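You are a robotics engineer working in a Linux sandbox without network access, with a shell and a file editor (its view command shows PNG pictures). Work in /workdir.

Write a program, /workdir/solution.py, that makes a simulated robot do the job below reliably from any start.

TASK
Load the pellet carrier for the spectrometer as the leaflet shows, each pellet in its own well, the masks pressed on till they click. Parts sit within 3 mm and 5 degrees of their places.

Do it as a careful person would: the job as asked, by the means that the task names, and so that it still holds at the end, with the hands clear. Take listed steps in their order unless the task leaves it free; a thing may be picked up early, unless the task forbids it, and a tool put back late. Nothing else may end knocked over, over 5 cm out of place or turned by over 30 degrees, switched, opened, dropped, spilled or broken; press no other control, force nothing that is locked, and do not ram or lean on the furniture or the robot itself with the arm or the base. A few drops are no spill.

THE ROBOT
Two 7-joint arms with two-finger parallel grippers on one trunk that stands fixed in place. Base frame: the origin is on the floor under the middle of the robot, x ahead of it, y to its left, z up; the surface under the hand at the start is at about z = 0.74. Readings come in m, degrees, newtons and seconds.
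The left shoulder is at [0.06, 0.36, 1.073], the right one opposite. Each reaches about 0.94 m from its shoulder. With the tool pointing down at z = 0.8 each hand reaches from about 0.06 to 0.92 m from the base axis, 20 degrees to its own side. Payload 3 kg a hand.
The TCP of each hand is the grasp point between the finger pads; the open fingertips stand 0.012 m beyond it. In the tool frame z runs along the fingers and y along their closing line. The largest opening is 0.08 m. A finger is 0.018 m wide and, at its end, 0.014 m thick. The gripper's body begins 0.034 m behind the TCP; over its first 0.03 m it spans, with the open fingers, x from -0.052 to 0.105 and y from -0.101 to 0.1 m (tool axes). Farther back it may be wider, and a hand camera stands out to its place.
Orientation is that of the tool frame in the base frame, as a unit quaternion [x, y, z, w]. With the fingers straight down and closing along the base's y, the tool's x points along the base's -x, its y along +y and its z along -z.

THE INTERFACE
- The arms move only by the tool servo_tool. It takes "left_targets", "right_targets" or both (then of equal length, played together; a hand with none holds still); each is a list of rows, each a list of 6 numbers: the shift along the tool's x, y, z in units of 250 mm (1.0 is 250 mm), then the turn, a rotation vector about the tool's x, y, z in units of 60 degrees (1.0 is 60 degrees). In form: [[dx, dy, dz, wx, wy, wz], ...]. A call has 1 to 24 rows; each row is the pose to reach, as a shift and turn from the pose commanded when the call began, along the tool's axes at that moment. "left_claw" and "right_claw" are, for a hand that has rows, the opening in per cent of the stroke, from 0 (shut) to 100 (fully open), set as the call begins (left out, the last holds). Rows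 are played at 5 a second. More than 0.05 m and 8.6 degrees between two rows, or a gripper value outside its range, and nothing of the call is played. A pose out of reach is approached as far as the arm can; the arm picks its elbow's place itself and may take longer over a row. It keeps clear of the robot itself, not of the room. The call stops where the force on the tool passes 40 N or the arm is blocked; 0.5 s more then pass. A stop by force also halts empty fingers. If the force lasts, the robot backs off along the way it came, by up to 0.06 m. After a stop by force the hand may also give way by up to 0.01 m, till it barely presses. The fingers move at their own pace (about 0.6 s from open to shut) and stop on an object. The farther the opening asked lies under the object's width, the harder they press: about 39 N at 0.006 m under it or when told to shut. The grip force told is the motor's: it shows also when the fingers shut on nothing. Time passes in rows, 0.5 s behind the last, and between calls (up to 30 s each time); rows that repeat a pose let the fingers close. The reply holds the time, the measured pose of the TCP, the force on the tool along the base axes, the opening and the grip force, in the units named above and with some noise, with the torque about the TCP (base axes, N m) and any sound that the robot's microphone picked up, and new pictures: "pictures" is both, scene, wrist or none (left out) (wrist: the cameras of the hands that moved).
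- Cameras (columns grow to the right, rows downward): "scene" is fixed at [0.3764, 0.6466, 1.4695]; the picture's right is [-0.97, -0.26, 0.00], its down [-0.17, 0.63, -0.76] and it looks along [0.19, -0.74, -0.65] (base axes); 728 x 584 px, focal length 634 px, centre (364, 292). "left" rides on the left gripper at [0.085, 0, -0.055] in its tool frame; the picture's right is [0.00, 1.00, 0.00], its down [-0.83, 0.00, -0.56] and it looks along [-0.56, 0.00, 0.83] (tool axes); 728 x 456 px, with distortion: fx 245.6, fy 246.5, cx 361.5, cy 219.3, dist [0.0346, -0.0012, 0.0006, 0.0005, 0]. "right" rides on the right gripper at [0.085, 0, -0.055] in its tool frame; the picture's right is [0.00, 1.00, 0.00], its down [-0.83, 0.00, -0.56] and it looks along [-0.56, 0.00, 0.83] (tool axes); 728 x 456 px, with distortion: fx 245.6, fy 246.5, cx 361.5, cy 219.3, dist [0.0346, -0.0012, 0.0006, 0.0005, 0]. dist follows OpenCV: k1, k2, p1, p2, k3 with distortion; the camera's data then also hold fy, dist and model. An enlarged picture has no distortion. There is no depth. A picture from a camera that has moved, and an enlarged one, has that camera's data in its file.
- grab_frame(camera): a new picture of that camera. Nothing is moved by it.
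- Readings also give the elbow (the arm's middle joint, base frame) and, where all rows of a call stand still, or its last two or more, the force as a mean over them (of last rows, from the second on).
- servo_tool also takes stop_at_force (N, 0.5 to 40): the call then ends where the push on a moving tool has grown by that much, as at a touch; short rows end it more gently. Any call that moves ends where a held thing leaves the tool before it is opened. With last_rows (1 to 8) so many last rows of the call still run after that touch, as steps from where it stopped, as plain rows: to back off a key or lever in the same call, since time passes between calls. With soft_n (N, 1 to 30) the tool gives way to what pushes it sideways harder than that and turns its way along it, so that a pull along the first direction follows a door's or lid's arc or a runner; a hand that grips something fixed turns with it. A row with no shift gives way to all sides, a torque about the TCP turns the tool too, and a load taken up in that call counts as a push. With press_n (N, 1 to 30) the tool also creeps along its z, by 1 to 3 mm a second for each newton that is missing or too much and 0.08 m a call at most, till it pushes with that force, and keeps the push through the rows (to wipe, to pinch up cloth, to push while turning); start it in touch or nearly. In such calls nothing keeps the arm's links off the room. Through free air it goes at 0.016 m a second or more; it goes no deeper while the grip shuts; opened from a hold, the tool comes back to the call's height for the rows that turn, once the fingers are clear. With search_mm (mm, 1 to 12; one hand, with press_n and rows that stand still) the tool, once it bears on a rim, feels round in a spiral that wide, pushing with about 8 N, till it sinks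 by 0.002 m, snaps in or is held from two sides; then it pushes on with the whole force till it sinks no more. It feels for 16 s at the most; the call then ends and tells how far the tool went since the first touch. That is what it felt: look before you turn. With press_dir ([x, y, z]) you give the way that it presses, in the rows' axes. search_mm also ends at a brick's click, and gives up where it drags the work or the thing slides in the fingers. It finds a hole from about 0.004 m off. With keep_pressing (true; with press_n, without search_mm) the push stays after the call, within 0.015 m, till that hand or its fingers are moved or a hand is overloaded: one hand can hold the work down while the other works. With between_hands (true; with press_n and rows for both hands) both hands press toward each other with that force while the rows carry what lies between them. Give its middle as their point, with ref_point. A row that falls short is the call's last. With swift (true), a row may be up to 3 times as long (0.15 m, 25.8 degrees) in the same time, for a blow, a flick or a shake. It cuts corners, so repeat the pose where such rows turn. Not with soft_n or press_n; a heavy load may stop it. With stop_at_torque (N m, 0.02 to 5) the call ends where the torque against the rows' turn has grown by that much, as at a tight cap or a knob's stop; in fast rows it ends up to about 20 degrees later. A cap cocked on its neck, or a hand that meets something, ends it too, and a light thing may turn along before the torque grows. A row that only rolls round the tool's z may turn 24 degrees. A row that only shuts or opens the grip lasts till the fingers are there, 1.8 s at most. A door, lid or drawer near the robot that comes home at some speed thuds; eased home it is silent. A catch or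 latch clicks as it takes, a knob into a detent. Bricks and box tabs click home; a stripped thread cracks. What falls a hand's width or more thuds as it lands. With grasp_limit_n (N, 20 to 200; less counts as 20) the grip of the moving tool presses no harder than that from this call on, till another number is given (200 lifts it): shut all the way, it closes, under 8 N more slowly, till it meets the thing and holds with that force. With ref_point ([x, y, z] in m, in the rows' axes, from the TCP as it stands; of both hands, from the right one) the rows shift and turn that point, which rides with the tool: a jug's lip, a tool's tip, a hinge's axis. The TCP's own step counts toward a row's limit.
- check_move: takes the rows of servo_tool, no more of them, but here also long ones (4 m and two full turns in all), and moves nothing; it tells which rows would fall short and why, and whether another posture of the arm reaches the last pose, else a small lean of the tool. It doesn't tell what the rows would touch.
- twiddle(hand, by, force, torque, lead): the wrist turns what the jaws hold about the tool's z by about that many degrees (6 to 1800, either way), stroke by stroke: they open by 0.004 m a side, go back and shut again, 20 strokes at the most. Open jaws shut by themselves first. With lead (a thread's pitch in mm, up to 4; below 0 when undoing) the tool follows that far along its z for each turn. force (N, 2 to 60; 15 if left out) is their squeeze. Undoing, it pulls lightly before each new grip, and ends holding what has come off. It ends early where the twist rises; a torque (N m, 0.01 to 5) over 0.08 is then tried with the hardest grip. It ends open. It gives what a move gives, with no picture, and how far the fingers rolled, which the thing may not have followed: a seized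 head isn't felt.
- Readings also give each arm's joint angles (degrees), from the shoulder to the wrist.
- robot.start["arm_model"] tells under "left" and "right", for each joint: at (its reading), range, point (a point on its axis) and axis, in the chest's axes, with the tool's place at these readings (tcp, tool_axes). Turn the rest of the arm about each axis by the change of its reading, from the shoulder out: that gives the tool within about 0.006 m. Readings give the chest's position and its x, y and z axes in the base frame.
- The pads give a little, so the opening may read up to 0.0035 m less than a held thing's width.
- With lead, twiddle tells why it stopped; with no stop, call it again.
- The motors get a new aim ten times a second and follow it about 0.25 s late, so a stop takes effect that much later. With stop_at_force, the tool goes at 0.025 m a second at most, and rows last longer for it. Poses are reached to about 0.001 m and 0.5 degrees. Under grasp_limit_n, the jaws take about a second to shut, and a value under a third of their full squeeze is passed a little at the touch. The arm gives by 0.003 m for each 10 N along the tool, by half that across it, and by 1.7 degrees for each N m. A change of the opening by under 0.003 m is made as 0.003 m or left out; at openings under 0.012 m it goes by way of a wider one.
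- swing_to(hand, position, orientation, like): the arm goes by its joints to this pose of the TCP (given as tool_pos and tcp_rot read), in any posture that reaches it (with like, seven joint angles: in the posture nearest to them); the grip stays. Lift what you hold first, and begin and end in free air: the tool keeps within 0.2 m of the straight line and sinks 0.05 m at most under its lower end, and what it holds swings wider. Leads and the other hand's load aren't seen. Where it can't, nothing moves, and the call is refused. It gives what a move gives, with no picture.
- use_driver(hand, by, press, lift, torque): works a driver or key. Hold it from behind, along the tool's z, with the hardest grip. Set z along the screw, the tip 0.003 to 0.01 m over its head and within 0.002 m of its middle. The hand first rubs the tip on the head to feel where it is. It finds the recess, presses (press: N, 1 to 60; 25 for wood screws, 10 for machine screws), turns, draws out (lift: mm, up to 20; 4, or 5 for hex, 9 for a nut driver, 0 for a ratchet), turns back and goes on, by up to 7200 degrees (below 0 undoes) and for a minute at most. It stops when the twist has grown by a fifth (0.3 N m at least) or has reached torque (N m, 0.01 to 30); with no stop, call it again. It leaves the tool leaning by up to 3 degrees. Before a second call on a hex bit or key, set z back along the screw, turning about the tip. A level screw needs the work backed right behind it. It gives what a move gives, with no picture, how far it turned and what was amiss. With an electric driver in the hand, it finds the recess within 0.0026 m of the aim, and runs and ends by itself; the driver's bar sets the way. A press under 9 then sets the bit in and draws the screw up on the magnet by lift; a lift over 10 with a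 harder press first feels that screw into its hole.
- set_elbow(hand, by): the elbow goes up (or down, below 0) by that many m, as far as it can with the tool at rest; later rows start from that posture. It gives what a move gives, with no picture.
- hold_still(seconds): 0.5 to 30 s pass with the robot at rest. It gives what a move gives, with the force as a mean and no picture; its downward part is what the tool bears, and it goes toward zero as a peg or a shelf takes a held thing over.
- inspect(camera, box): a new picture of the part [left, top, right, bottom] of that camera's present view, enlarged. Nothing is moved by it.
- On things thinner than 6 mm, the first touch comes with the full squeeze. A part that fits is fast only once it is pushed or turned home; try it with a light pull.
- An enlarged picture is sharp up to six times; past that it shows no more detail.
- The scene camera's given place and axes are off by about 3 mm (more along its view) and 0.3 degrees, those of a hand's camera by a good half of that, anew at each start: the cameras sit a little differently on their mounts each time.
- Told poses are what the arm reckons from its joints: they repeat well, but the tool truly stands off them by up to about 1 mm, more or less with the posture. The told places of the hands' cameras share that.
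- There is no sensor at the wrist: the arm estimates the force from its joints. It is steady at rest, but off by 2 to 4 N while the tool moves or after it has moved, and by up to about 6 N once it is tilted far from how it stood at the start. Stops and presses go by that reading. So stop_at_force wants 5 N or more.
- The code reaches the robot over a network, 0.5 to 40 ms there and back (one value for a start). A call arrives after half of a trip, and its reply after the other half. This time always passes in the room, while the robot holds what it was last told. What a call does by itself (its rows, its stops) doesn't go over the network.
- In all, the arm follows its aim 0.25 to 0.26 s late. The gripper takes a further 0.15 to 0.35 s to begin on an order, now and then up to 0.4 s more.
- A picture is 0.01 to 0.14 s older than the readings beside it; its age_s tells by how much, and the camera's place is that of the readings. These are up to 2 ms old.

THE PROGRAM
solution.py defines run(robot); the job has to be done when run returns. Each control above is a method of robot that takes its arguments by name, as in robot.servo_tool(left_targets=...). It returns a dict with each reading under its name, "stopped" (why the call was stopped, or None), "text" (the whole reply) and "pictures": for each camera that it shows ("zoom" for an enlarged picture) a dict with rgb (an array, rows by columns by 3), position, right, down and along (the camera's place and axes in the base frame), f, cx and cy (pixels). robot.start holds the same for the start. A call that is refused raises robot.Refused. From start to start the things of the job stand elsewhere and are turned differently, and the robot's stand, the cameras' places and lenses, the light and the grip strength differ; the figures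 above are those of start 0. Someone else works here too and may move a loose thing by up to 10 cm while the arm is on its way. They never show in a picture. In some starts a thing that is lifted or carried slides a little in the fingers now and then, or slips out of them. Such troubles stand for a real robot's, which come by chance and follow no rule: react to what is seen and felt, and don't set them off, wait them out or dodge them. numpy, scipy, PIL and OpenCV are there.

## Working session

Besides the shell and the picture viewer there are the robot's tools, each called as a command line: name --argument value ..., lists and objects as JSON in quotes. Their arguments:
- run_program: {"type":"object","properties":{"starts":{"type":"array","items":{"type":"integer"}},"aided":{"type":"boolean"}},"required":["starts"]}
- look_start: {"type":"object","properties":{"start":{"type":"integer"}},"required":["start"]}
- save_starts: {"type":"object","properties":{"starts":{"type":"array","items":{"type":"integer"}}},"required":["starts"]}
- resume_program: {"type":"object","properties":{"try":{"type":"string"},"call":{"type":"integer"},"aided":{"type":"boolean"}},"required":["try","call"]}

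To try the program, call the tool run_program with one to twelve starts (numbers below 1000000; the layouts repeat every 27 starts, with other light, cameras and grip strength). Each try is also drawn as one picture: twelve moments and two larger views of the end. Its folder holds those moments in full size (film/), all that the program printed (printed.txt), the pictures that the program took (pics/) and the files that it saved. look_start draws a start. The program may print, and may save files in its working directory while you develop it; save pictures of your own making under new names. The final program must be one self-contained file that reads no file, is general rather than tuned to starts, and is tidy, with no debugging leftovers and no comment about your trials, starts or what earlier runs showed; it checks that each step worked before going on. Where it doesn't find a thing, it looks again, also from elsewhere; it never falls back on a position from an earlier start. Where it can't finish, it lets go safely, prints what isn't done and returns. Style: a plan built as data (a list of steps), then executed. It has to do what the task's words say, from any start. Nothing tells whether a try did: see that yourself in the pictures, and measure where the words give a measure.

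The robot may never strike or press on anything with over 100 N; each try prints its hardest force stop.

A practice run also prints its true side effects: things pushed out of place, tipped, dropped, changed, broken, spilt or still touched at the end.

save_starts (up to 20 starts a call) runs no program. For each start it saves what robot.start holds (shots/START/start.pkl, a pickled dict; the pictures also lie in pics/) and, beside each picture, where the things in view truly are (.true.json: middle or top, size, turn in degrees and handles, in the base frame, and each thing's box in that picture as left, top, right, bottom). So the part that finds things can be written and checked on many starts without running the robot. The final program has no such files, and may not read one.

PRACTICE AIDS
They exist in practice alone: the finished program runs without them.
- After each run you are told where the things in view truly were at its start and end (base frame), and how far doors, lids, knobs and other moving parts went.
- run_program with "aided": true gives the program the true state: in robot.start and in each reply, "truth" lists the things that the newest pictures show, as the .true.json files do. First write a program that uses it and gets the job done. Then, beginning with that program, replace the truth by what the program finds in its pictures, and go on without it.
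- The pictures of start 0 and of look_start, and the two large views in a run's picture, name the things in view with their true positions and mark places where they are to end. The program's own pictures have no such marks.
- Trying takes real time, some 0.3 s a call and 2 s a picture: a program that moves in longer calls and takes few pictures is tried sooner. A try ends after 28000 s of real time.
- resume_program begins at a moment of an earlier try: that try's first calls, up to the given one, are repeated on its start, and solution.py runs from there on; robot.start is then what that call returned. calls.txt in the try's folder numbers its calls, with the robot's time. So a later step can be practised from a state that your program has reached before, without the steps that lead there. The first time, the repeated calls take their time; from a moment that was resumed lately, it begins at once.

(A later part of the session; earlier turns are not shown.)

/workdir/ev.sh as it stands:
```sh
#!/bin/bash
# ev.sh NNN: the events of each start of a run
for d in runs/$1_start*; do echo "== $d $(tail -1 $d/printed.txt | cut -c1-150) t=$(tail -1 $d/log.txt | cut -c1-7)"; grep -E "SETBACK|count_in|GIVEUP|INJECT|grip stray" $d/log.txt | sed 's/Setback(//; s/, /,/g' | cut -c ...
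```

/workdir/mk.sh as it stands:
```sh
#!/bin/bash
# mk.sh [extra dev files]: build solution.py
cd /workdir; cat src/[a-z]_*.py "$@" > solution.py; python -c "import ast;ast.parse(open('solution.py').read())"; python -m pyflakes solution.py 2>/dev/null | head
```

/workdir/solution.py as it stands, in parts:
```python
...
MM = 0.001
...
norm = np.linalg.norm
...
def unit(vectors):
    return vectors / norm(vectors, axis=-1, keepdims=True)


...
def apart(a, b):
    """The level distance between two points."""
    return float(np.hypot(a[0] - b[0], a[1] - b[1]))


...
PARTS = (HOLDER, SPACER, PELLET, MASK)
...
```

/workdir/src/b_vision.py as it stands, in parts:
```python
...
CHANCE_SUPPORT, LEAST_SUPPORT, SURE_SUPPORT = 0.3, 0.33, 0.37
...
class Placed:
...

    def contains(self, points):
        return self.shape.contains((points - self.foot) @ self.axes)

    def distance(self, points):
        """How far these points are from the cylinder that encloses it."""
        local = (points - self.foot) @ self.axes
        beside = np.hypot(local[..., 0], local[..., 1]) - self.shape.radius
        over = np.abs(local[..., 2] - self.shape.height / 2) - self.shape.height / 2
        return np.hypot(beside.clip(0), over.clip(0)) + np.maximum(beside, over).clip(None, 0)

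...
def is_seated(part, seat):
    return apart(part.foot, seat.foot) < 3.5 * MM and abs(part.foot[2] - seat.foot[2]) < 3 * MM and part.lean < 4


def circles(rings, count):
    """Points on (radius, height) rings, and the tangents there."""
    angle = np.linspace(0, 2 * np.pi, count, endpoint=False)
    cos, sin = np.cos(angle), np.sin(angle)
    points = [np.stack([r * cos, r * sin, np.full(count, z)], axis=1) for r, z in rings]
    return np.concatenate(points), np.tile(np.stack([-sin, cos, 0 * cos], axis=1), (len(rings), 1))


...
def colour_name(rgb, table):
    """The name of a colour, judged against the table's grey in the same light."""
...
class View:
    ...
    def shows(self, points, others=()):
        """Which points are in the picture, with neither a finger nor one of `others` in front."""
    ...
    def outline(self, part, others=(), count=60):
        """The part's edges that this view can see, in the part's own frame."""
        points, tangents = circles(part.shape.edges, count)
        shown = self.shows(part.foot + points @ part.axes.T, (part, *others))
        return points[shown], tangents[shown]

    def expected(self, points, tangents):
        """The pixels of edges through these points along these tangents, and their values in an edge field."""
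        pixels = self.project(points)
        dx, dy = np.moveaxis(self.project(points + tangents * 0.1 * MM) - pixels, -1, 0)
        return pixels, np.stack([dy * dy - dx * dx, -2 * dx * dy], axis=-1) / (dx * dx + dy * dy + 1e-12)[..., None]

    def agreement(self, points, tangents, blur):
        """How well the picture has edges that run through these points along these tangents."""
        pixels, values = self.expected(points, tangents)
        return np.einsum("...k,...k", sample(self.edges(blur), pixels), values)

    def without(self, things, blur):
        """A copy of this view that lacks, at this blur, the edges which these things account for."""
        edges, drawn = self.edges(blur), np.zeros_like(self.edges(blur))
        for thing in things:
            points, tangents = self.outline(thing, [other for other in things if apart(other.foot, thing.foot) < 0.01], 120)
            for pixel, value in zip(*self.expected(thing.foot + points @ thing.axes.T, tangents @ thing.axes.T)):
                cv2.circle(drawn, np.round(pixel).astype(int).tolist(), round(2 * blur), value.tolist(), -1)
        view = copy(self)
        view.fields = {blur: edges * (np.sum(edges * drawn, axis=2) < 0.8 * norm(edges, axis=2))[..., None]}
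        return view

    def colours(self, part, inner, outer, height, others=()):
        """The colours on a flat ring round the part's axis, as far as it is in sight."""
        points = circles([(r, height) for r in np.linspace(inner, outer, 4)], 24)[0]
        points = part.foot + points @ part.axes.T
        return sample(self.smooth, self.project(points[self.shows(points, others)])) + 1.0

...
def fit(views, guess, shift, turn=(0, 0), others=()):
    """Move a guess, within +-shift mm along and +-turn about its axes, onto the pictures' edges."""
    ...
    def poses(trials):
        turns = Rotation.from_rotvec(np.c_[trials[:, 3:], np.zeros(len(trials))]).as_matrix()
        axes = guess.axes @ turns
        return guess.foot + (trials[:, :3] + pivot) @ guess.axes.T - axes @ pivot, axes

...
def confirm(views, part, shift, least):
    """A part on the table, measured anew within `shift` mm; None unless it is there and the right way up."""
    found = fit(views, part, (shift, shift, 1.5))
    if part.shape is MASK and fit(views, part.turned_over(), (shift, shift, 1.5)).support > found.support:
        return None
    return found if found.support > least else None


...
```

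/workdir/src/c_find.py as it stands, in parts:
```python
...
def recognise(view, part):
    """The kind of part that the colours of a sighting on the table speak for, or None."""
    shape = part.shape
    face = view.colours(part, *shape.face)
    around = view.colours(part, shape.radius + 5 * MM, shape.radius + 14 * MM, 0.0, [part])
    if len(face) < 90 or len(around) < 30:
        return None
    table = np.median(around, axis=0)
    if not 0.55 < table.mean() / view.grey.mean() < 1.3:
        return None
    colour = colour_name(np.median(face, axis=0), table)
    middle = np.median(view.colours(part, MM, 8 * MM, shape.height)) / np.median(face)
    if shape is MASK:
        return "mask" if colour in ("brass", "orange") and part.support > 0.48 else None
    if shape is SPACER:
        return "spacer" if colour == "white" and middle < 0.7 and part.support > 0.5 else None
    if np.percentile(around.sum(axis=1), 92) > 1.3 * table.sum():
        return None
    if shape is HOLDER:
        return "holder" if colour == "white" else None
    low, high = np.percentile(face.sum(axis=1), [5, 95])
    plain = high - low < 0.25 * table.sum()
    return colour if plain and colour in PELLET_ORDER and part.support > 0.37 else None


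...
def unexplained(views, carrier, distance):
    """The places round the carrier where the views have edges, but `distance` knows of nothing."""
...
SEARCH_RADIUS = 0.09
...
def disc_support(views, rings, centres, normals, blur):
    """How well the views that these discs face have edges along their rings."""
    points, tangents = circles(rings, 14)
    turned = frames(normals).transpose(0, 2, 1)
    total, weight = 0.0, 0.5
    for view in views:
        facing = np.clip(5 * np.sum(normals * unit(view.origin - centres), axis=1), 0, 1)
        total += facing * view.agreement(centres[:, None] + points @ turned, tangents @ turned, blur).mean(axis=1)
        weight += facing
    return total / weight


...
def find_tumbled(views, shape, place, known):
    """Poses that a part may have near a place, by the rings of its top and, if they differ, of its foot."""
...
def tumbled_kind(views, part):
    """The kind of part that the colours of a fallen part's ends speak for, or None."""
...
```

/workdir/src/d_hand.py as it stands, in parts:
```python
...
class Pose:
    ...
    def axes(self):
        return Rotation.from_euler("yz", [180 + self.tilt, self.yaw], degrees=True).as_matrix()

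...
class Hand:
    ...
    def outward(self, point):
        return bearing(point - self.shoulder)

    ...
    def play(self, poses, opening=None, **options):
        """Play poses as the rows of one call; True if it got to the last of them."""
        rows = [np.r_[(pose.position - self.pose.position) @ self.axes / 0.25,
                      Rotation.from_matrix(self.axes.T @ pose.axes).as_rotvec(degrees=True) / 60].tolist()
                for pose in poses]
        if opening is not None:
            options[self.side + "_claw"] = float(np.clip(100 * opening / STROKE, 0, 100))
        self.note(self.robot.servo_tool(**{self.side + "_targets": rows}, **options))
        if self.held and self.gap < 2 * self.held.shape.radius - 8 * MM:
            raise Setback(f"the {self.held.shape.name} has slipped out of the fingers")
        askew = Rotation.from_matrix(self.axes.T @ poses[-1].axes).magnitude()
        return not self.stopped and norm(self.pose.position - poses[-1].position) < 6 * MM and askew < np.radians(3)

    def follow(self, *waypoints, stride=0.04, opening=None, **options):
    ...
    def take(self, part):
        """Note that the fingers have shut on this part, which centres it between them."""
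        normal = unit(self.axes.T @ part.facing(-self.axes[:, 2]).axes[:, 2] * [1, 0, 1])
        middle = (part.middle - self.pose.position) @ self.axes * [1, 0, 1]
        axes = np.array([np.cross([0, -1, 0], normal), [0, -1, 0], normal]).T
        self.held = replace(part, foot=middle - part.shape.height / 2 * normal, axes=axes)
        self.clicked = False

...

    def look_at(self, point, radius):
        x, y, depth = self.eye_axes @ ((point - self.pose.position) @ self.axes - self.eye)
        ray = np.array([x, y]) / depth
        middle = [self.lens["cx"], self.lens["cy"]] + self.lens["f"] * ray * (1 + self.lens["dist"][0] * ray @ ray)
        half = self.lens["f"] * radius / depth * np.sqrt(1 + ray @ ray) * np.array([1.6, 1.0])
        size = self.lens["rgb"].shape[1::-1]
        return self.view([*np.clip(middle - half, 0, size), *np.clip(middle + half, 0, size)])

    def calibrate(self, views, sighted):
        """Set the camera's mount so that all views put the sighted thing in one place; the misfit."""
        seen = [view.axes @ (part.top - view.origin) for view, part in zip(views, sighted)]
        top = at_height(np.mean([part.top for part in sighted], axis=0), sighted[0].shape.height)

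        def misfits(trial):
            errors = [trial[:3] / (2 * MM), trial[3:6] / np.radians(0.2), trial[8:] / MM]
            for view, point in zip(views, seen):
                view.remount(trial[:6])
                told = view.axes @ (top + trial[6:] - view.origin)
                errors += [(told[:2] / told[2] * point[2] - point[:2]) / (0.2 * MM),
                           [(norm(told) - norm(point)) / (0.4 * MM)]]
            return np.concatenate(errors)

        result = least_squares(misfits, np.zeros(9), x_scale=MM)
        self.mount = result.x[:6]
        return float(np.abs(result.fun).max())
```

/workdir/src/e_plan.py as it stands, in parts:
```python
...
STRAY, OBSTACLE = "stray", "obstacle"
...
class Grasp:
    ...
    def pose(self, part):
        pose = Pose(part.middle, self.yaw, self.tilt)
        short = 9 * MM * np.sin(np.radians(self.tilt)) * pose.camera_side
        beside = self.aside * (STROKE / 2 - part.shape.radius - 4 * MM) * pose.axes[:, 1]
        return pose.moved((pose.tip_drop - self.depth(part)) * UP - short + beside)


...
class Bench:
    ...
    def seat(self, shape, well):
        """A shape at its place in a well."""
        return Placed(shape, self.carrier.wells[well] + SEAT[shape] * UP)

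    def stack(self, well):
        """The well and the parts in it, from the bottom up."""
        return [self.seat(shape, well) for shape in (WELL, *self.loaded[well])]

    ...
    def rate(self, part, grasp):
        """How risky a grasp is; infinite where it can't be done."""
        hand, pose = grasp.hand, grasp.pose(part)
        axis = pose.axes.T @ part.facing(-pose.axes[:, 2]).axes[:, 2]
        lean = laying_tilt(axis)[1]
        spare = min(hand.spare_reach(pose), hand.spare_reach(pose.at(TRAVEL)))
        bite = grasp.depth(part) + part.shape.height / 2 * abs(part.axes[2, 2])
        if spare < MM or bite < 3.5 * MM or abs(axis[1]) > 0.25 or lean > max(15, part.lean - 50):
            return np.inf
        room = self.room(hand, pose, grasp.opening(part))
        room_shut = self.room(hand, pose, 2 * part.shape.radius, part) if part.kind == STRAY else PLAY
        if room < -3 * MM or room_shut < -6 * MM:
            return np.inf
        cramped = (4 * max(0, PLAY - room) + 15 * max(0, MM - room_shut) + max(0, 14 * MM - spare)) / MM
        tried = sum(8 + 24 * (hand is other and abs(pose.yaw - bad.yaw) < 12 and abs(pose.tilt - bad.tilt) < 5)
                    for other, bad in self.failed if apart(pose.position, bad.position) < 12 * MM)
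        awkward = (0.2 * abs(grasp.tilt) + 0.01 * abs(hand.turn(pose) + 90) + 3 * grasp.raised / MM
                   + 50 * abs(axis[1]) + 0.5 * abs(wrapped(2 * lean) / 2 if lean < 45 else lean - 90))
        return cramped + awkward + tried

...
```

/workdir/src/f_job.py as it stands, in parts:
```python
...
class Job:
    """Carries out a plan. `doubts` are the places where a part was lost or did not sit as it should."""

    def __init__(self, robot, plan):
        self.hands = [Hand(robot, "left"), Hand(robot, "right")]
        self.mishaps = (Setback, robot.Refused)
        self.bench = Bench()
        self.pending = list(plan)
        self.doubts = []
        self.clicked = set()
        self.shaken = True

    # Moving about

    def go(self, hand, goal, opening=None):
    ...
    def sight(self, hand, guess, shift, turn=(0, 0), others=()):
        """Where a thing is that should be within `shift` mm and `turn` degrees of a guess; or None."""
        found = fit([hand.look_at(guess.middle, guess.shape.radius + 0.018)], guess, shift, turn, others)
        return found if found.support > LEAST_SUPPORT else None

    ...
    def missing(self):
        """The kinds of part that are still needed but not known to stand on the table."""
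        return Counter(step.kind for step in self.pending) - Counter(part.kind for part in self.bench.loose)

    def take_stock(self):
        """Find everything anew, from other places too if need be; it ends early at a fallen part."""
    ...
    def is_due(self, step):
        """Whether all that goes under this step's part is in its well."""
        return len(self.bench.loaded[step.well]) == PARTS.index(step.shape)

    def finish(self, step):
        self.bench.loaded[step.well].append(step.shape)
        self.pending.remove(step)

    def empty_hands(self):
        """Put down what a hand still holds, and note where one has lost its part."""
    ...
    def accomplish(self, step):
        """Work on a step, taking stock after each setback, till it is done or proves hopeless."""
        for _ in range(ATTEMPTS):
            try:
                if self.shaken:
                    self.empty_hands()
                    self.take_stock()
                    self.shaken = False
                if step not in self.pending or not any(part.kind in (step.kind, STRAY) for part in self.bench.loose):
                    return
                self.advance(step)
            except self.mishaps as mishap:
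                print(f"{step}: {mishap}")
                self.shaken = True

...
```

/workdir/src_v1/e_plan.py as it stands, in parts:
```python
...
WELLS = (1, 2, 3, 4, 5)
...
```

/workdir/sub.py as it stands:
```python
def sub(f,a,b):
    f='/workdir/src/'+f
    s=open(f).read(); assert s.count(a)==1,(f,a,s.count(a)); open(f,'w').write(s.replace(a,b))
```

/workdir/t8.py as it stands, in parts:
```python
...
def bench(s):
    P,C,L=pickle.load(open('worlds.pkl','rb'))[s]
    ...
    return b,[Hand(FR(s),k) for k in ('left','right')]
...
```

run_program --starts '[38,54,63,35]'

```text
start 38: the program ran to its end; ended at 1638 s after 952 calls; force stops 0; side effects: none; picture: runs/021_start38/film.png
truly, at the start (base frame, m): pellet carrier middle [0.643, 0.054, 0.757], turned -90.0 degrees; steel holder middle [0.519, 0.23, 0.755], turned -150.0 degrees; spacer ring middle [0.436, 0.292, 0.749], turned -168.0 degrees; iron ore pellet middle [0.838, -0.229, 0.747], turned 35.0 degrees; steel holder middle [0.62, 0.391, 0.755], turned 171.0 degrees; spacer ring middle [0.841, 0.292, 0.749], turned -94.0 degrees; limestone pellet middle [0.814, 0.049, 0.747], turned 132.0 degrees; steel holder middle [0.741, 0.244, 0.755], turned 5.0 degrees; spacer ring middle [0.93, 0.299, 0.749], turned -113.0 degrees; bauxite pellet middle [0.525, 0.106, 0.747], turned 51.0 degrees; steel holder middle [0.707, 0.373, 0.755], turned 127.0 degrees; spacer ring middle [0.938, 0.398, 0.749], turned 52.0 degrees; manganese ore pellet middle [0.74, -0.003, 0.747], turned -91.0 degrees; steel holder middle [0.73, 0.092, 0.755], turned -85.0 degrees; spacer ring middle [0.815, 0.196, 0.749], turned 81.0 degrees; copper ore pellet middle [0.808, -0.108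, 0.747], turned 72.0 degrees
truly, at the end (base frame, m): pellet carrier middle [0.643, 0.054, 0.757], turned -90.0 degrees; steel holder middle [0.648, -0.023, 0.764], turned 154.0 degrees; spacer ring middle [0.648, 0.182, 0.762], turned -163.0 degrees; iron ore pellet middle [0.648, 0.181, 0.778], turned 143.0 degrees; steel holder middle [0.648, 0.181, 0.764], turned 162.0 degrees; spacer ring middle [0.647, 0.113, 0.762], turned -84.0 degrees; limestone pellet middle [0.648, 0.113, 0.778], turned 159.0 degrees; steel holder middle [0.647, 0.046, 0.764], turned 19.0 degrees; spacer ring middle [0.648, -0.023, 0.762], turned -94.0 degrees; bauxite pellet middle [0.648, 0.045, 0.778], turned 74.0 degrees; steel holder middle [0.648, 0.113, 0.764], turned 131.0 degrees; spacer ring middle [0.648, -0.09, 0.762], turned 49.0 degrees; manganese ore pellet middle [0.648, -0.023, 0.778], turned -57.0 degrees; steel holder middle [0.648, -0.09, 0.764], turned -18.0 degrees; spacer ring middle [0.648, 0.046, 0.762], turned 82.0 degrees; copper ore pellet middle [0.648, -0.09, 0.778], turned 49.0 degrees
spacer in well 3: the spacer is not where it was
spacer in well 4: the spacer has slipped out of the fingers
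red pellet in well 1: the pellet has slipped out of the fingers
red pellet in well 1: the pellet has slipped out of the fingers
mask in well 1: the mask has slipped out of the fingers
mask in well 2: the mask has slipped out of the fingers
The carrier is loaded.

start 54: the program ran to its end; ended at 1669 s after 931 calls; force stops 0; side effects: none; picture: runs/021_start54/film.png
truly, at the start (base frame, m): pellet carrier middle [0.611, -0.157, 0.757], turned -91.0 degrees; steel holder middle [0.735, 0.021, 0.755], turned -115.0 degrees; spacer ring middle [0.682, 0.253, 0.749], turned 162.0 degrees; iron ore pellet middle [0.622, -0.519, 0.747], turned -150.0 degrees; steel holder middle [0.858, 0.13, 0.755], turned 172.0 degrees; spacer ring middle [0.634, 0.148, 0.749], turned 111.0 degrees; limestone pellet middle [0.749, -0.264, 0.747], turned 148.0 degrees; steel holder middle [0.494, 0.193, 0.755], turned 144.0 degrees; spacer ring middle [0.741, -0.091, 0.749], turned -47.0 degrees; bauxite pellet middle [0.72, -0.172, 0.747], turned 63.0 degrees; steel holder middle [0.557, 0.106, 0.755], turned -15.0 degrees; spacer ring middle [0.712, 0.109, 0.749], turned 0.0 degrees; manganese ore pellet middle [0.727, -0.351, 0.747], turned 152.0 degrees; steel holder middle [0.785, 0.201, 0.755], turned 96.0 degrees; spacer ring middle [0.485, -0.119, 0.749], turned 134.0 degrees; copper ore pellet middle [0.521, -0.009, 0.747], turned 145.0 degrees
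truly, at the end (base frame, m): pellet carrier middle [0.611, -0.157, 0.757], turned -91.0 degrees; steel holder middle [0.614, -0.234, 0.764], turned -148.0 degrees; spacer ring middle [0.614, -0.166, 0.762], turned -149.0 degrees; iron ore pellet middle [0.616, -0.031, 0.778], turned -119.0 degrees; steel holder middle [0.615, -0.302, 0.764], turned -45.0 degrees; spacer ring middle [0.616, -0.03, 0.762], turned 135.0 degrees; limestone pellet middle [0.615, -0.098, 0.778], turned 105.0 degrees; steel holder middle [0.616, -0.031, 0.764], turned 96.0 degrees; spacer ring middle [0.613, -0.234, 0.762], turned -73.0 degrees; bauxite pellet middle [0.615, -0.165, 0.778], turned 50.0 degrees; steel holder middle [0.615, -0.166, 0.764], turned 15.0 degrees; spacer ring middle [0.614, -0.099, 0.762], turned 15.0 degrees; manganese ore pellet middle [0.614, -0.234, 0.778], turned 145.0 degrees; steel holder middle [0.615, -0.099, 0.764], turned 111.0 degrees; spacer ring middle [0.615, -0.302, 0.762], turned -88.0 degrees; copper ore pellet middle [0.615, -0.302, 0.778], turned -78.0 degrees
spacer in well 1: the spacer has slipped out of the fingers
spacer in well 5: the spacer has slipped out of the fingers
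red pellet in well 1: the pellet has slipped out of the fingers
red pellet in well 1: the pellet has slipped out of the fingers
mask in well 1: the mask has slipped out of the fingers
mask in well 1: the mask has slipped out of the fingers
The carrier is loaded.

start 63: the program ran to its end; ended at 1840 s after 1044 calls; force stops 0; side effects: none; picture: runs/021_start63/film.png
truly, at the start (base frame, m): pellet carrier middle [0.593, -0.096, 0.757], turned -90.0 degrees; steel holder middle [0.496, 0.149, 0.755], turned 99.0 degrees; spacer ring middle [0.866, 0.161, 0.749], turned 127.0 degrees; iron ore pellet middle [0.747, -0.393, 0.747], turned -133.0 degrees; steel holder middle [0.583, 0.159, 0.755], turned -131.0 degrees; spacer ring middle [0.549, 0.239, 0.749], turned 152.0 degrees; limestone pellet middle [0.44, -0.163, 0.747], turned -114.0 degrees; steel holder middle [0.389, -0.001, 0.755], turned 0.0 degrees; spacer ring middle [0.747, 0.089, 0.749], turned -170.0 degrees; bauxite pellet middle [0.716, 0.163, 0.747], turned 146.0 degrees; steel holder middle [0.697, 0.267, 0.755], turned 161.0 degrees; spacer ring middle [0.892, 0.242, 0.749], turned -33.0 degrees; manganese ore pellet middle [0.714, -0.113, 0.747], turned -108.0 degrees; steel holder middle [0.489, -0.085, 0.755], turned -129.0 degrees; spacer ring middle [0.705, -0.193, 0.749], turned -103.0 degrees; copper ore pellet middle [0.774, -0.004, 0.747], turned 66.0 degrees
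truly, at the end (base frame, m): pellet carrier middle [0.593, -0.096, 0.757], turned -90.0 degrees; steel holder middle [0.596, -0.037, 0.764], turned 120.0 degrees; spacer ring middle [0.598, -0.173, 0.762], turned 134.0 degrees; iron ore pellet middle [0.596, 0.031, 0.778], turned -124.0 degrees; steel holder middle [0.598, -0.105, 0.764], turned -173.0 degrees; spacer ring middle [0.597, -0.038, 0.762], turned -70.0 degrees; limestone pellet middle [0.597, -0.037, 0.778], turned -96.0 degrees; steel holder middle [0.598, -0.241, 0.764], turned -55.0 degrees; spacer ring middle [0.597, 0.031, 0.762], turned -144.0 degrees; bauxite pellet middle [0.598, -0.105, 0.778], turned 173.0 degrees; steel holder middle [0.597, 0.031, 0.764], turned 171.0 degrees; spacer ring middle [0.598, -0.241, 0.762], turned -69.0 degrees; manganese ore pellet middle [0.598, -0.172, 0.778], turned -152.0 degrees; steel holder middle [0.597, -0.173, 0.764], turned -157.0 degrees; spacer ring middle [0.598, -0.105, 0.762], turned -127.0 degrees; copper ore pellet middle [0.598, -0.241, 0.778], turned 34.0 degrees
holder in well 1: the holder has slipped out of the fingers
holder in well 5: the holder has slipped out of the fingers
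spacer in well 1: the spacer has slipped out of the fingers
spacer in well 3: the spacer is not where it was
white pellet in well 2: the pellet has slipped out of the fingers
orange pellet in well 3: the pellet has slipped out of the fingers
black pellet in well 4: the pellet has slipped out of the fingers
mask in well 1: the mask has slipped out of the fingers
mask in well 1: the mask has slipped out of the fingers
The carrier is loaded.

start 35: the program ran to its end; ended at 1519 s after 878 calls; force stops 0; side effects: none; picture: runs/021_start35/film.png
truly, at the start (base frame, m): pellet carrier middle [0.593, 0.104, 0.757], turned -90.0 degrees; steel holder middle [0.462, 0.085, 0.755], turned 52.0 degrees; spacer ring middle [0.382, 0.284, 0.749], turned -23.0 degrees; iron ore pellet middle [0.68, 0.05, 0.747], turned -77.0 degrees; steel holder middle [0.701, 0.133, 0.755], turned 5.0 degrees; spacer ring middle [0.48, 0.192, 0.749], turned -38.0 degrees; limestone pellet middle [0.451, -0.011, 0.747], turned -171.0 degrees; steel holder middle [0.75, 0.474, 0.755], turned -1.0 degrees; spacer ring middle [0.528, 0.373, 0.749], turned 96.0 degrees; bauxite pellet middle [0.782, 0.068, 0.747], turned -92.0 degrees; steel holder middle [0.761, 0.278, 0.755], turned 112.0 degrees; spacer ring middle [0.65, 0.334, 0.749], turned 18.0 degrees; manganese ore pellet middle [0.821, -0.27, 0.747], turned -115.0 degrees; steel holder middle [0.412, 0.429, 0.755], turned -66.0 degrees; spacer ring middle [0.842, 0.398, 0.749], turned 119.0 degrees; copper ore pellet middle [0.73, 0.202, 0.747], turned 78.0 degrees
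truly, at the end (base frame, m): pellet carrier middle [0.593, 0.104, 0.757], turned -90.0 degrees; steel holder middle [0.597, -0.041, 0.764], turned 92.0 degrees; iron ore pellet middle [0.597, 0.232, 0.778], turned 47.0 degrees; steel holder middle [0.598, 0.028, 0.764], turned 29.0 degrees; spacer ring middle [0.597, -0.041, 0.762], turned -11.0 degrees; limestone pellet middle [0.597, 0.163, 0.778], turned -132.0 degrees; steel holder middle [0.597, 0.231, 0.764], turned -6.0 degrees; spacer ring middle [0.597, 0.163, 0.762], turned 102.0 degrees; bauxite pellet middle [0.597, 0.095, 0.778], turned -143.0 degrees; steel holder middle [0.598, 0.095, 0.764], turned 114.0 degrees; spacer ring middle [0.598, 0.094, 0.762], turned 25.0 degrees; manganese ore pellet middle [0.598, 0.027, 0.778], turned -127.0 degrees; steel holder middle [0.597, 0.163, 0.764], turned -81.0 degrees; spacer ring middle [0.596, 0.231, 0.762], turned 126.0 degrees; copper ore pellet middle [0.597, -0.042, 0.778], turned 17.0 degrees; mask middle [0.598, 0.028, 0.779], turned 143.0 degrees
spacer in well 2: the spacer has slipped out of the fingers
red pellet in well 1: the pellet has slipped out of the fingers
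red pellet in well 1: the pellet has slipped out of the fingers
red pellet in well 1: the pellet has slipped out of the fingers
green pellet in well 5: the pellet has slipped out of the fingers
mask in well 1: the mask has slipped out of the fingers
mask in well 3: the mask has slipped out of the fingers
The carrier is loaded.
```

```bash
cd /workdir; ./ev.sh 021 | grep -v "slipped"
```

```text
== runs/021_start35 The carrier is loaded. t=1513.5 
 418.4 INJECT red pellet in well 1 [0.0,-70.0,0.0]
 479.1 c307 count_in red [597.4,163.6,37.9] lean 1 sup 0.66
 479.1 c307 grip stray pellet [597.4,163.7,30.9] lean 1 left yaw -35 tilt 0 aside 0 raised 0.0030 risk 29.5
 552.6 c343 count_in red [597.4,163.6,37.5] lean 2 sup 0.64
 552.6 c343 grip stray pellet [597.6,163.8,30.5] lean 2 left yaw -125 tilt 0 aside 0 raised 0.0030 risk 28.3
 691.3 INJECT red pellet in well 1 [-1.0,-134.0,0.0]
 749.7 c445 count_in red [597.2,94.8,37.8] lean 0 sup 0.68
 749.7 c445 grip stray pellet [597.2,94.9,30.8] lean 0 left yaw -151 tilt 0 aside 0 raised 0.0030 risk 28.2
1079.8 INJECT mask in well 1 [1.0,-203.0,0.0]
1137.2 c672 count_in mask [597.7,27.5,40.2] lean 0 sup 0.68
1137.2 c672 grip stray mask [597.7,27.5,31.7] lean 0 right yaw 121 tilt 0 aside 0 raised 0.0000 risk 0.2
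1278.4 INJECT mask in well 3 [1.0,66.0,0.0]
1339.8 c781 count_in mask [597.1,159.5,55.9] lean 0 sup 0.62
1339.8 c781 grip stray mask [597.1,159.5,47.4] lean 0 left yaw -105 tilt 0 aside 0 raised 0.0000 risk 0.1
== runs/021_start38 The carrier is loaded. t=1631.9 
 299.3 SETBACK grip 'the spacer is not where it was')
 413.5 INJECT spacer in well 4 [1.0,207.0,0.0]
 473.6 c292 count_in spacer [647.5,181.3,40.6] lean 0 sup 0.60
 473.6 c292 grip stray spacer [647.5,181.3,31.6] lean 0 left yaw -72 tilt 0 aside 0 raised 0.0000 risk 16.8
 694.4 INJECT red pellet in well 1 [-2.0,-70.0,0.0]
 752.5 c452 count_in red [646.0,112.3,37.8] lean 10 sup 0.44
 752.5 c452 grip stray pellet [645.0,111.9,30.9] lean 10 left yaw -143 tilt 0 aside 0 raised 0.0030 risk 33.7
 880.1 INJECT red pellet in well 1 [5.0,-204.0,0.0]
 933.8 c544 count_in red [647.6,-22.5,38.5] lean 0 sup 0.65
 933.8 c544 grip stray pellet [647.6,-22.5,31.5] lean 0 left yaw -118 tilt 0 aside 0 raised 0.0030 risk 25.4
1244.5 INJECT mask in well 1 [-0.0,-272.0,0.0]
1296.6 c759 count_in mask [648.2,-91.4,41.0] lean 0 sup 0.69
1296.6 c759 grip stray mask [648.2,-91.3,32.5] lean 0 right yaw 80 tilt 0 aside 0 raised 0.0000 risk 0.7
1382.7 INJECT mask in well 2 [-1.0,-205.0,0.0]
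1438.0 c840 count_in mask [647.6,-91.7,56.8] lean 0 sup 0.66
1438.0 c840 grip stray mask [647.5,-91.7,48.3] lean 0 right yaw 120 tilt 0 aside 0 raised 0.0000 risk 0.3
== runs/021_start54 The carrier is loaded. t=1663.1 
 284.2 INJECT spacer in well 1 [-1.0,-65.0,0.0]
 337.0 c199 count_in spacer [615.0,-99.2,41.4] lean 17 sup 0.59
 337.0 c199 grip stray spacer [612.5,-98.4,32.8] lean 17 right yaw 150 tilt 0 aside 0 raised 0.0000 risk 22.0
 672.2 INJECT red pellet in well 1 [-4.0,-130.0,0.0]
 755.0 c437 count_in red [613.9,-166.7,37.8] lean 0 sup 0.60
 755.0 c437 grip stray pellet [613.9,-166.7,30.8] lean 0 left yaw -129 tilt 0 aside 0 raised 0.0030 risk 26.9
 882.3 INJECT red pellet in well 1 [-13.0,-206.0,0.0]
 940.9 c532 count_in red [612.8,-236.2,36.3] lean 9 sup 0.48
 940.9 c532 grip stray pellet [612.5,-237.2,29.4] lean 9 right yaw 68 tilt 0 aside 0 raised 0.0030 risk 54.8
1223.1 INJECT mask in well 1 [-2.0,-136.0,0.0]
1277.7 c723 count_in mask [613.8,-165.9,40.4] lean 0 sup 0.55
1277.7 c723 grip stray mask [613.8,-165.9,31.9] lean 0 left yaw -139 tilt 0 aside 0 raised 0.0000 risk 0.7
1344.2 INJECT mask in well 1 [-3.0,-68.0,0.0]
1400.4 c787 count_in mask [613.1,-97.5,43.4] lean 9 sup 0.61
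1400.4 c787 grip stray mask [613.6,-98.8,35.0] lean 9 left yaw -105 tilt 0 aside 0 raised 0.0000 risk 8.1
== runs/021_start63 The carrier is loaded. t=1834.1 
 372.0 INJECT spacer in well 1 [2.0,-68.0,0.0]
 425.7 c257 count_in spacer [596.7,-36.6,41.6] lean 18 sup 0.59
 425.7 c257 grip stray spacer [599.4,-37.4,33.0] lean 18 left yaw -196 tilt 0 aside 0 raised 0.0050 risk 21.1
 628.0 SETBACK grip 'the spacer is not where it was')
 854.4 INJECT white pellet in well 2 [2.0,-68.0,0.0]
 912.6 c530 count_in white [597.3,-105.0,38.5] lean 0 sup 0.58
 912.6 c530 grip stray pellet [597.3,-105.0,31.5] lean 0 left yaw -146 tilt 0 aside 0 raised 0.0030 risk 25.9
1173.1 INJECT black pellet in well 4 [0.0,66.0,0.0]
1229.0 c705 count_in black [598.6,-107.0,52.1] lean 0 sup 0.65
1229.0 c705 grip stray pellet [598.6,-107.0,45.1] lean 0 left yaw -126 tilt 0 aside 0 raised 0.0000 risk 0.2
1419.1 INJECT mask in well 1 [-1.0,-72.0,0.0]
1476.4 c849 count_in mask [599.0,-40.0,44.2] lean 11 sup 0.61
1476.4 c849 grip stray mask [597.9,-38.7,35.9] lean 11 right yaw 131 tilt 15 aside 0 raised 0.0000 risk 3.2
1615.2 INJECT mask in well 1 [-0.0,-136.0,0.0]
1666.4 c944 count_in mask [598.0,-105.7,40.5] lean 0 sup 0.54
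1666.4 c944 grip stray mask [597.9,-105.7,32.0] lean 0 right yaw 80 tilt 0 aside 0 raised 0.0000 risk 0.6
```

View /workdir/runs/021_start63/film.png

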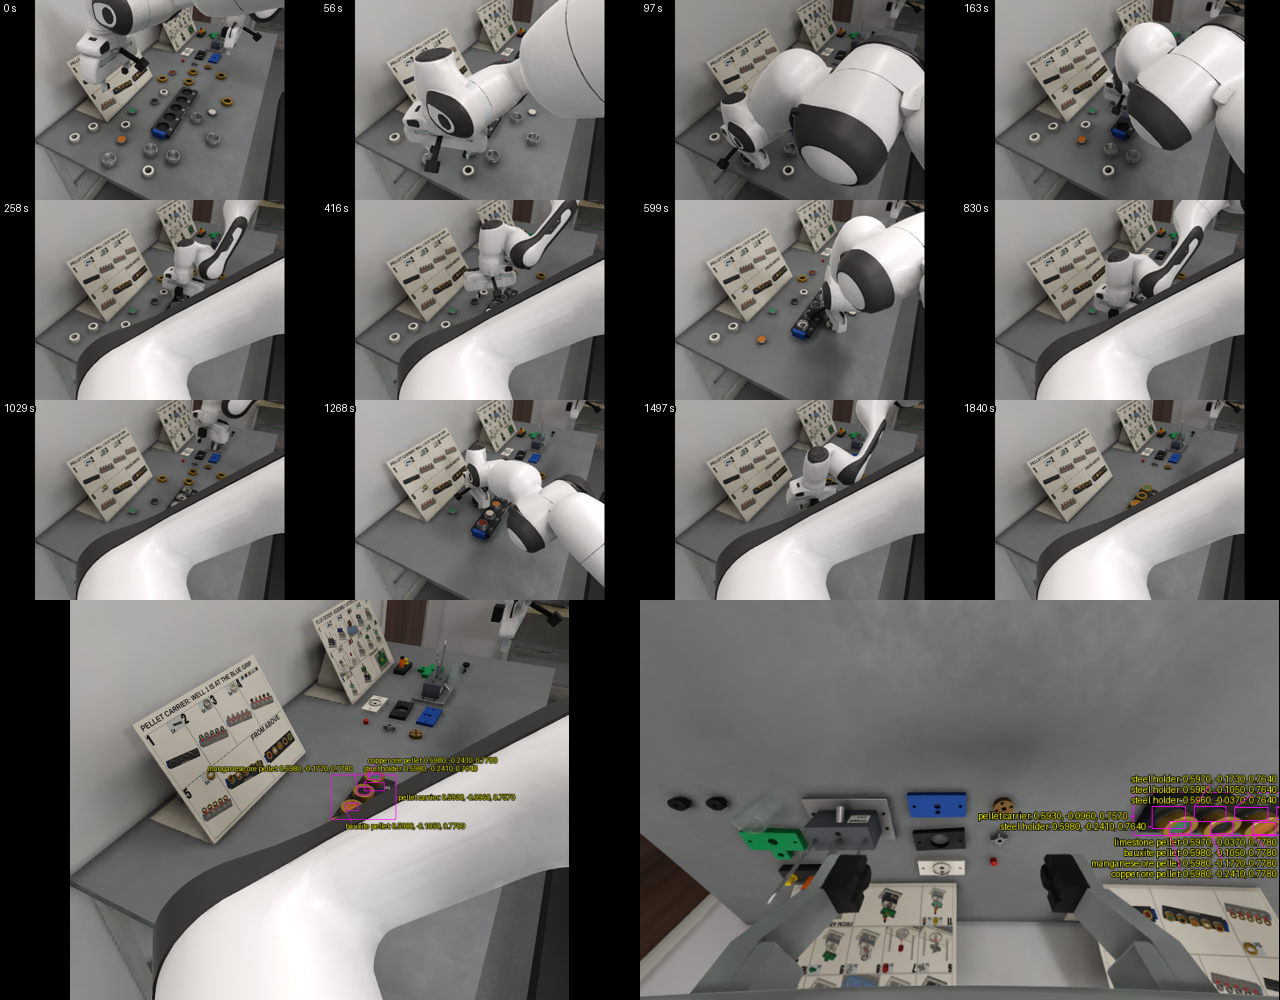

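```bash
cd /workdir; ./mk.sh; awk 'length>112{print FILENAME": "FNR": "length": "$0}' src/*.py | cut -c1-170; python -m pyflakes solution.py; python -m pycodestyle --max-line-length=115 solution.py 2>&1 | head; wc solution.py; grep -n "^# ---" -B3 -A2 solution.py | head -80
```

```text
src/b_vision.py: 48: 113:     return apart(part.foot, seat.foot) < 3.5 * MM and abs(part.foot[2] - seat.foot[2]) < 3 * MM and part.lean < 4
src/b_vision.py: 148: 116:         return pixels, np.stack([dy * dy - dx * dx, -2 * dx * dy], axis=-1) / (dx * dx + dy * dy + 1e-12)[..., None]
src/b_vision.py: 159: 124:             points, tangents = self.outline(thing, [other for other in things if apart(other.foot, thing.foot) < 0.01], 120)
src/b_vision.py: 160: 113:             for pixel, value in zip(*self.expected(thing.foot + points @ thing.axes.T, tangents @ thing.axes.T)):
src/c_find.py: 96: 114:         blue = sum(colour_name(np.median(patch, axis=0), grey) == "blue" for patch, grey in patches if len(patch))
src/c_find.py: 182: 116:     peaks = np.argwhere((density == maximum_filter(density, 51)) & (density > 1.25 * np.median(density[looks > 0])))
src/c_find.py: 203: 120:     centres = points + random.choice([-radius, radius], (count, 1)) * unit(np.cross(normals, np.cross(normals, across)))
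src/c_find.py: 215: 114:         total += facing * view.agreement(centres[:, None] + points @ turned, tangents @ turned, blur).mean(axis=1)
src/c_find.py: 265: 114:     points = circles([(shape.radius - 1.5 * MM, z) for z in np.linspace(3 * MM, shape.height - 3 * MM, 3)], 16)[0]
src/c_find.py: 280: 117:     seen = [view.colours(part, *end, [part]) / view.grey for view, end in product(views, (shape.face, (*sole, 0.0)))]
src/d_hand.py: 142: 116:         return not self.stopped and norm(self.pose.position - poses[-1].position) < 6 * MM and askew < np.radians(3)
src/d_hand.py: 213: 115:         middle = [self.lens["cx"], self.lens["cy"]] + self.lens["f"] * ray * (1 + self.lens["dist"][0] * ray @ ray)
src/e_plan.py: 98: 119:         for level, shift in ((len(self.loaded[well]), (14, 14, 3)), (min(1, len(self.loaded[well])), (1.2, 1.2, 2.5))):
src/e_plan.py: 184: 113:             yaws = [hand.outward(spot) + hand.sign * turn for turn in turns] if take and take[0].risk < 4 else []
src/f_job.py: 147: 122:             places = [bench.carrier.wells[well] for well in (1, 3, 5)] + unexplained(views, bench.carrier, bench.distance)
src/f_job.py: 189: 119:         shapes = [shape for shape in PARTS if any(step.shape is shape and missing[step.kind] for step in self.pending)]
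src/f_job.py: 192: 117:                  if part.support > SURE_SUPPORT and all(sheet.distance(part.middle) > 0 for sheet in bench.leaflets)]
src/f_job.py: 199: 120:             if step.kind == part.kind and self.is_due(step) and is_seated(part, self.bench.seat(step.shape, step.well)):
src/f_job.py: 217: 115:                     options.append((grasp.risk + 12 * (not direct) + 10 * ahead + grasp.hand.resting, part, grasp))
src/f_job.py: 225: 115:             found = confirm([hand.look_at(part.middle, part.shape.radius + 0.018)], part, shift + 2, LEAST_SUPPORT)
src/f_job.py: 387: 117:                 if step not in self.pending or not any(part.kind in (step.kind, STRAY) for part in self.bench.loose):
python3.13: No module named pycodestyle
 1551  8776 73480 solution.py
59-    """Something did not go as planned; the message says what was seen or felt."""
60-
61-
62:# ---------------------------------------------------------------- the things
63-
64-class Shape:
--
121-PELLET_ORDER = ("red", "white", "orange", "black", "green")
122-
123-
124:# -------------------------------------------------------------------- seeing
125-
126-# A thing's support is the share of its outline that lies on edges of the picture. This much can come
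--
378-    return [Placed(shape, grid.place(cell, seat), support=float(score[tuple(cell)])) for cell in cells]
379-
380-
381:# ------------------------------------------------------------------- finding
382-
383-@dataclass
--
563-    return [place for place in map(grid.place, peaks) if distance(place[None]) > 15 * MM]
564-
565-
566:# -------------------------------------------- finding a part that has fallen
567-
568-SEARCH_RADIUS = 0.09
--
671-    return "white" if colour == "grey" and part.lean > 15 else colour
672-
673-
674:# ----------------------------------------------------------------- the hands
675-
676-STROKE = 80 * MM
--
907-        return float(np.abs(result.fun).max())
908-
909-
910:# ------------------------------------------------------------------ planning
911-
912-# How high over a part's foot the fingertips grip it, so that they stay clear when it is loaded.
--
1129-        return max(routes, key=lambda route: route[0])[1]
1130-
1131-
1132:# ------------------------------------------------------------------- the job
1133-
1134-@dataclass
python3.13: No module named pyflakes
```

```bash
cd /workdir && python - <<'E'
from sub import sub
B,C,D,E,F='b_vision.py','c_find.py','d_hand.py','e_plan.py','f_job.py'
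sub(B,'''    return apart(part.foot, seat.foot) < 3.5 * MM and abs(part.foot[2] - seat.foot[2]) < 3 * MM and part.lean < 4
''','''    rise = part.foot[2] - seat.foot[2]
    return apart(part.foot, seat.foot) < 3.5 * MM and abs(rise) < 3 * MM and part.lean < 4
''')
sub(B,'''        """The pixels of edges through these points along these tangents, and their values in an edge field."""
''','''        """The pixels and edge field values of edges through these points along these tangents."""
''')
sub(B,'''        return pixels, np.stack([dy * dy - dx * dx, -2 * dx * dy], axis=-1) / (dx * dx + dy * dy + 1e-12)[..., None]
''','''        doubled = np.stack([dy * dy - dx * dx, -2 * dx * dy], axis=-1)
        return pixels, doubled / (dx * dx + dy * dy + 1e-12)[..., None]
''')
sub(B,'''            points, tangents = self.outline(thing, [other for other in things if apart(other.foot, thing.foot) < 0.01], 120)
            for pixel, value in zip(*self.expected(thing.foot + points @ thing.axes.T, tangents @ thing.axes.T)):
''','''            stacked = [other for other in things if apart(other.foot, thing.foot) < 10 * MM]
            points, tangents = self.outline(thing, stacked, 120)
            for pixel, value in zip(*self.expected(thing.placed(points), tangents @ thing.axes.T)):
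''')
sub(B,'''        view = copy(self)
        view.fields = {blur: edges * (np.sum(edges * drawn, axis=2) < 0.8 * norm(edges, axis=2))[..., None]}
''','''        kept = np.sum(edges * drawn, axis=2) < 0.8 * norm(edges, axis=2)
        view = copy(self)
        view.fields = {blur: edges * kept[..., None]}
''')
sub(B,'''    def contains(self, points):
        return self.shape.contains((points - self.foot) @ self.axes)
''','''    def placed(self, points):
        """Where these points of its own frame lie."""
        return self.foot + points @ self.axes.T

    def contains(self, points):
        return self.shape.contains((points - self.foot) @ self.axes)
''')
sub(B,'self.shows(part.foot + points @ part.axes.T, (part, *others))','self.shows(part.placed(points), (part, *others))')
sub(B,'''        points = circles([(r, height) for r in np.linspace(inner, outer, 4)], 24)[0]
        points = part.foot + points @ part.axes.T
''','''        points = part.placed(circles([(r, height) for r in np.linspace(inner, outer, 4)], 24)[0])
''')
sub(C,'''        blue = sum(colour_name(np.median(patch, axis=0), grey) == "blue" for patch, grey in patches if len(patch))
''','''        colours = [colour_name(np.median(patch, axis=0), grey) for patch, grey in patches if len(patch)]
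        blue = colours.count("blue")
''')
sub(C,'''    peaks = np.argwhere((density == maximum_filter(density, 51)) & (density > 1.25 * np.median(density[looks > 0])))
''','''    usual = np.median(density[looks > 0])
    peaks = np.argwhere((density == maximum_filter(density, 51)) & (density > 1.25 * usual))
''')
sub(C,'''    centres = points + random.choice([-radius, radius], (count, 1)) * unit(np.cross(normals, np.cross(normals, across)))
    fair = (np.sum(normals * rays, axis=1) < -0.25) & (norm((centres - place)[:, :2], axis=1) < SEARCH_RADIUS)
    return centres[fair][:30000], normals[fair][:30000]
''','''    spokes = unit(np.cross(normals, np.cross(normals, across)))
    centres = points + random.choice([-radius, radius], (count, 1)) * spokes
    facing = np.sum(normals * rays, axis=1) < -0.25
    near = norm((centres - place)[:, :2], axis=1) < SEARCH_RADIUS
    return centres[facing & near][:30000], normals[facing & near][:30000]
''')
sub(C,'''    total, weight = 0.0, 0.5
''','''    points, tangents = centres[:, None] + points @ turned, tangents @ turned
    total, weight = 0.0, 0.5
''')
sub(C,'view.agreement(centres[:, None] + points @ turned, tangents @ turned, blur).mean(axis=1)','view.agreement(points, tangents, blur).mean(axis=1)')
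sub(C,'''    shape = part.shape
    points = circles([(shape.radius - 1.5 * MM, z) for z in np.linspace(3 * MM, shape.height - 3 * MM, 3)], 16)[0]
    points = part.foot + points @ part.axes.T
''','''    levels = np.linspace(3 * MM, part.shape.height - 3 * MM, 3)
    points = part.placed(circles([(part.shape.radius - 1.5 * MM, z) for z in levels], 16)[0])
''')
sub(C,'''    seen = [view.colours(part, *end, [part]) / view.grey for view, end in product(views, (shape.face, (*sole, 0.0)))]
''','''    ends = (shape.face, (*sole, 0.0))
    seen = [view.colours(part, *end, [part]) / view.grey for view, end in product(views, ends)]
''')
sub(D,'''        askew = Rotation.from_matrix(self.axes.T @ poses[-1].axes).magnitude()
        return not self.stopped and norm(self.pose.position - poses[-1].position) < 6 * MM and askew < np.radians(3)
''','''        short = norm(self.pose.position - poses[-1].position)
        askew = np.degrees(Rotation.from_matrix(self.axes.T @ poses[-1].axes).magnitude())
        return not self.stopped and short < 6 * MM and askew < 3
''')
sub(D,'''    def look_at(self, point, radius):
        x, y, depth = self.eye_axes @ ((point - self.pose.position) @ self.axes - self.eye)
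        ray = np.array([x, y]) / depth
        middle = [self.lens["cx"], self.lens["cy"]] + self.lens["f"] * ray * (1 + self.lens["dist"][0] * ray @ ray)
        half = self.lens["f"] * radius / depth * np.sqrt(1 + ray @ ray) * np.array([1.6, 1.0])
        size = self.lens["rgb"].shape[1::-1]
''','''    def look_at(self, point, radius):
        """An enlarged picture of what lies within this radius of a point."""
        x, y, depth = self.eye_axes @ ((point - self.pose.position) @ self.axes - self.eye)
        lens, ray = self.lens, np.array([x, y]) / depth
        middle = [lens["cx"], lens["cy"]] + lens["f"] * ray * (1 + lens["dist"][0] * ray @ ray)
        half = lens["f"] * radius / depth * np.sqrt(1 + ray @ ray) * np.array([1.6, 1.0])
        size = lens["rgb"].shape[1::-1]
''')
sub(E,'''        for level, shift in ((len(self.loaded[well]), (14, 14, 3)), (min(1, len(self.loaded[well])), (1.2, 1.2, 2.5))):
''','''        uppermost = len(self.loaded[well])
        for level, shift in ((uppermost, (14, 14, 3)), (min(1, uppermost), (1.2, 1.2, 2.5))):
''')
sub(E,'''            yaws = [hand.outward(spot) + hand.sign * turn for turn in turns] if take and take[0].risk < 4 else []
''','''            if not take or take[0].risk >= 4:
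                continue
            yaws = [hand.outward(spot) + hand.sign * turn for turn in turns]
''')
sub(F,'''            places = [bench.carrier.wells[well] for well in (1, 3, 5)] + unexplained(views, bench.carrier, bench.distance)
''','''            places = [bench.carrier.wells[well] for well in WELLS[::2]]
            places += unexplained(views, bench.carrier, bench.distance)
''')
sub(F,'''        shapes = [shape for shape in PARTS if any(step.shape is shape and missing[step.kind] for step in self.pending)]
        found = [replace(part, kind=tumbled_kind(views, part))
                 for shape in shapes for part in find_tumbled(views, shape, place, known)
                 if part.support > SURE_SUPPORT and all(sheet.distance(part.middle) > 0 for sheet in bench.leaflets)]
        found = [part for part in found if missing[part.kind]]
''','''        shapes = dict.fromkeys(step.shape for step in self.pending if missing[step.kind])
        found = [replace(part, kind=tumbled_kind(views, part)) for shape in shapes
                 for part in find_tumbled(views, shape, place, known) if part.support > SURE_SUPPORT]
        found = [part for part in found
                 if missing[part.kind] and all(sheet.distance(part.middle) > 0 for sheet in bench.leaflets)]
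''')
sub(F,'''            if step.kind == part.kind and self.is_due(step) and is_seated(part, self.bench.seat(step.shape, step.well)):
''','''            seat = self.bench.seat(step.shape, step.well)
            if step.kind == part.kind and self.is_due(step) and is_seated(part, seat):
''')
sub(F,'''                    options.append((grasp.risk + 12 * (not direct) + 10 * ahead + grasp.hand.resting, part, grasp))
''','''                    cost = grasp.risk + 12 * (not direct) + 10 * ahead + grasp.hand.resting
                    options.append((cost, part, grasp))
''')
sub(F,'''            found = confirm([hand.look_at(part.middle, part.shape.radius + 0.018)], part, shift + 2, LEAST_SUPPORT)
''','''            found = confirm([hand.look_at_part(part)], part, shift + 2, LEAST_SUPPORT)
''')
sub(F,'fit([hand.look_at(guess.middle, guess.shape.radius + 0.018)], guess','fit([hand.look_at_part(guess)], guess')
sub(D,'''    def calibrate(self, views, sighted):''','''    def look_at_part(self, part):
        return self.look_at(part.middle, part.shape.radius + 18 * MM)

    def calibrate(self, views, sighted):''')
sub(F,'''                if self.shaken:
                    self.empty_hands()
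                    self.take_stock()
                    self.shaken = False
                if step not in self.pending or not any(part.kind in (step.kind, STRAY) for part in self.bench.loose):
                    return
''','''                if step in self.pending and (self.shaken or not self.has_part_for(step)):
                    self.empty_hands()
                    self.take_stock()
                    self.shaken = False
                if step not in self.pending or not self.has_part_for(step):
                    return
''')
sub(F,'''    def finish(self, step):''','''    def has_part_for(self, step):
        return any(part.kind in (step.kind, STRAY) for part in self.bench.loose)

    def finish(self, step):''')
sub(F,'''    """Carries out a plan. `doubts` are the places where a part was lost or did not sit as it should."""
''','''    """Carries out a plan.

    `doubts` are the places where a part was lost or did not sit as it should, `clicked` the wells
    whose masks were heard to click, and `shaken` says that the table has to be looked over anew.
    """
''')
E
./mk.sh; awk 'length>110{print FILENAME": "FNR": "length": "$0}' src/*.py | cut -c1-170
cat > unused.py <<'E'
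import ast,re
s=open('solution.py').read(); t=ast.parse(s); names=set()
for n in ast.walk(t):
    if isinstance(n,(ast.FunctionDef,ast.ClassDef)): names.add(n.name)
    elif isinstance(n,ast.alias): names.add(n.asname or n.name)
    elif isinstance(n,ast.Name) and isinstance(n.ctx,ast.Store): names.add(n.id)
    elif isinstance(n,ast.Attribute) and isinstance(n.ctx,ast.Store): names.add(n.attr)
    elif isinstance(n,ast.arg): names.add(n.arg)
used={n.id for n in ast.walk(t) if isinstance(n,ast.Name) and isinstance(n.ctx,ast.Load)}|{n.attr for n in ast.walk(t) if isinstance(n,ast.Attribute) and isinstance(n.ctx,ast.Load)}
print('unused',sorted(names-used))
import builtins
print('undefined',sorted({n.id for n in ast.walk(t) if isinstance(n,ast.Name)}-names-set(dir(builtins))))
for f in ast.walk(t):
    if isinstance(f,ast.FunctionDef):
        st={n.id for n in ast.walk(f) if isinstance(n,ast.Name) and isinstance(n.ctx,ast.Store)}|{a.arg for a in f.args.args}
        ld={n.id for n in ast.walk(f) if isinstance(n,ast.Name) and isinstance(n.ctx,ast.Load)}
        if st-ld-{'_','self'}: print(f.name,st-ld)
E
python unused.py
```

```text
src/e_plan.py: 134: 111:         tried = sum(8 + 24 * (hand is other and abs(pose.yaw - bad.yaw) < 12 and abs(pose.tilt - bad.tilt) < 5)
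unused ['_', '__init__', '__str__', 'run']
undefined ['mishap']
```

```bash
cd /workdir && python - <<'E'
from sub import sub
sub('e_plan.py','''        tried = sum(8 + 24 * (hand is other and abs(pose.yaw - bad.yaw) < 12 and abs(pose.tilt - bad.tilt) < 5)
                    for other, bad in self.failed if apart(pose.position, bad.position) < 12 * MM)
''','''        alike = [hand is other and abs(pose.yaw - bad.yaw) < 12 and abs(pose.tilt - bad.tilt) < 5
                 for other, bad in self.failed if apart(pose.position, bad.position) < 12 * MM]
''')
sub('e_plan.py','return cramped + awkward + tried','return cramped + awkward + 8 * len(alike) + 24 * sum(alike)')
E
./mk.sh dbg.py; cp -r src src_v3
```

```text
(no output)
```

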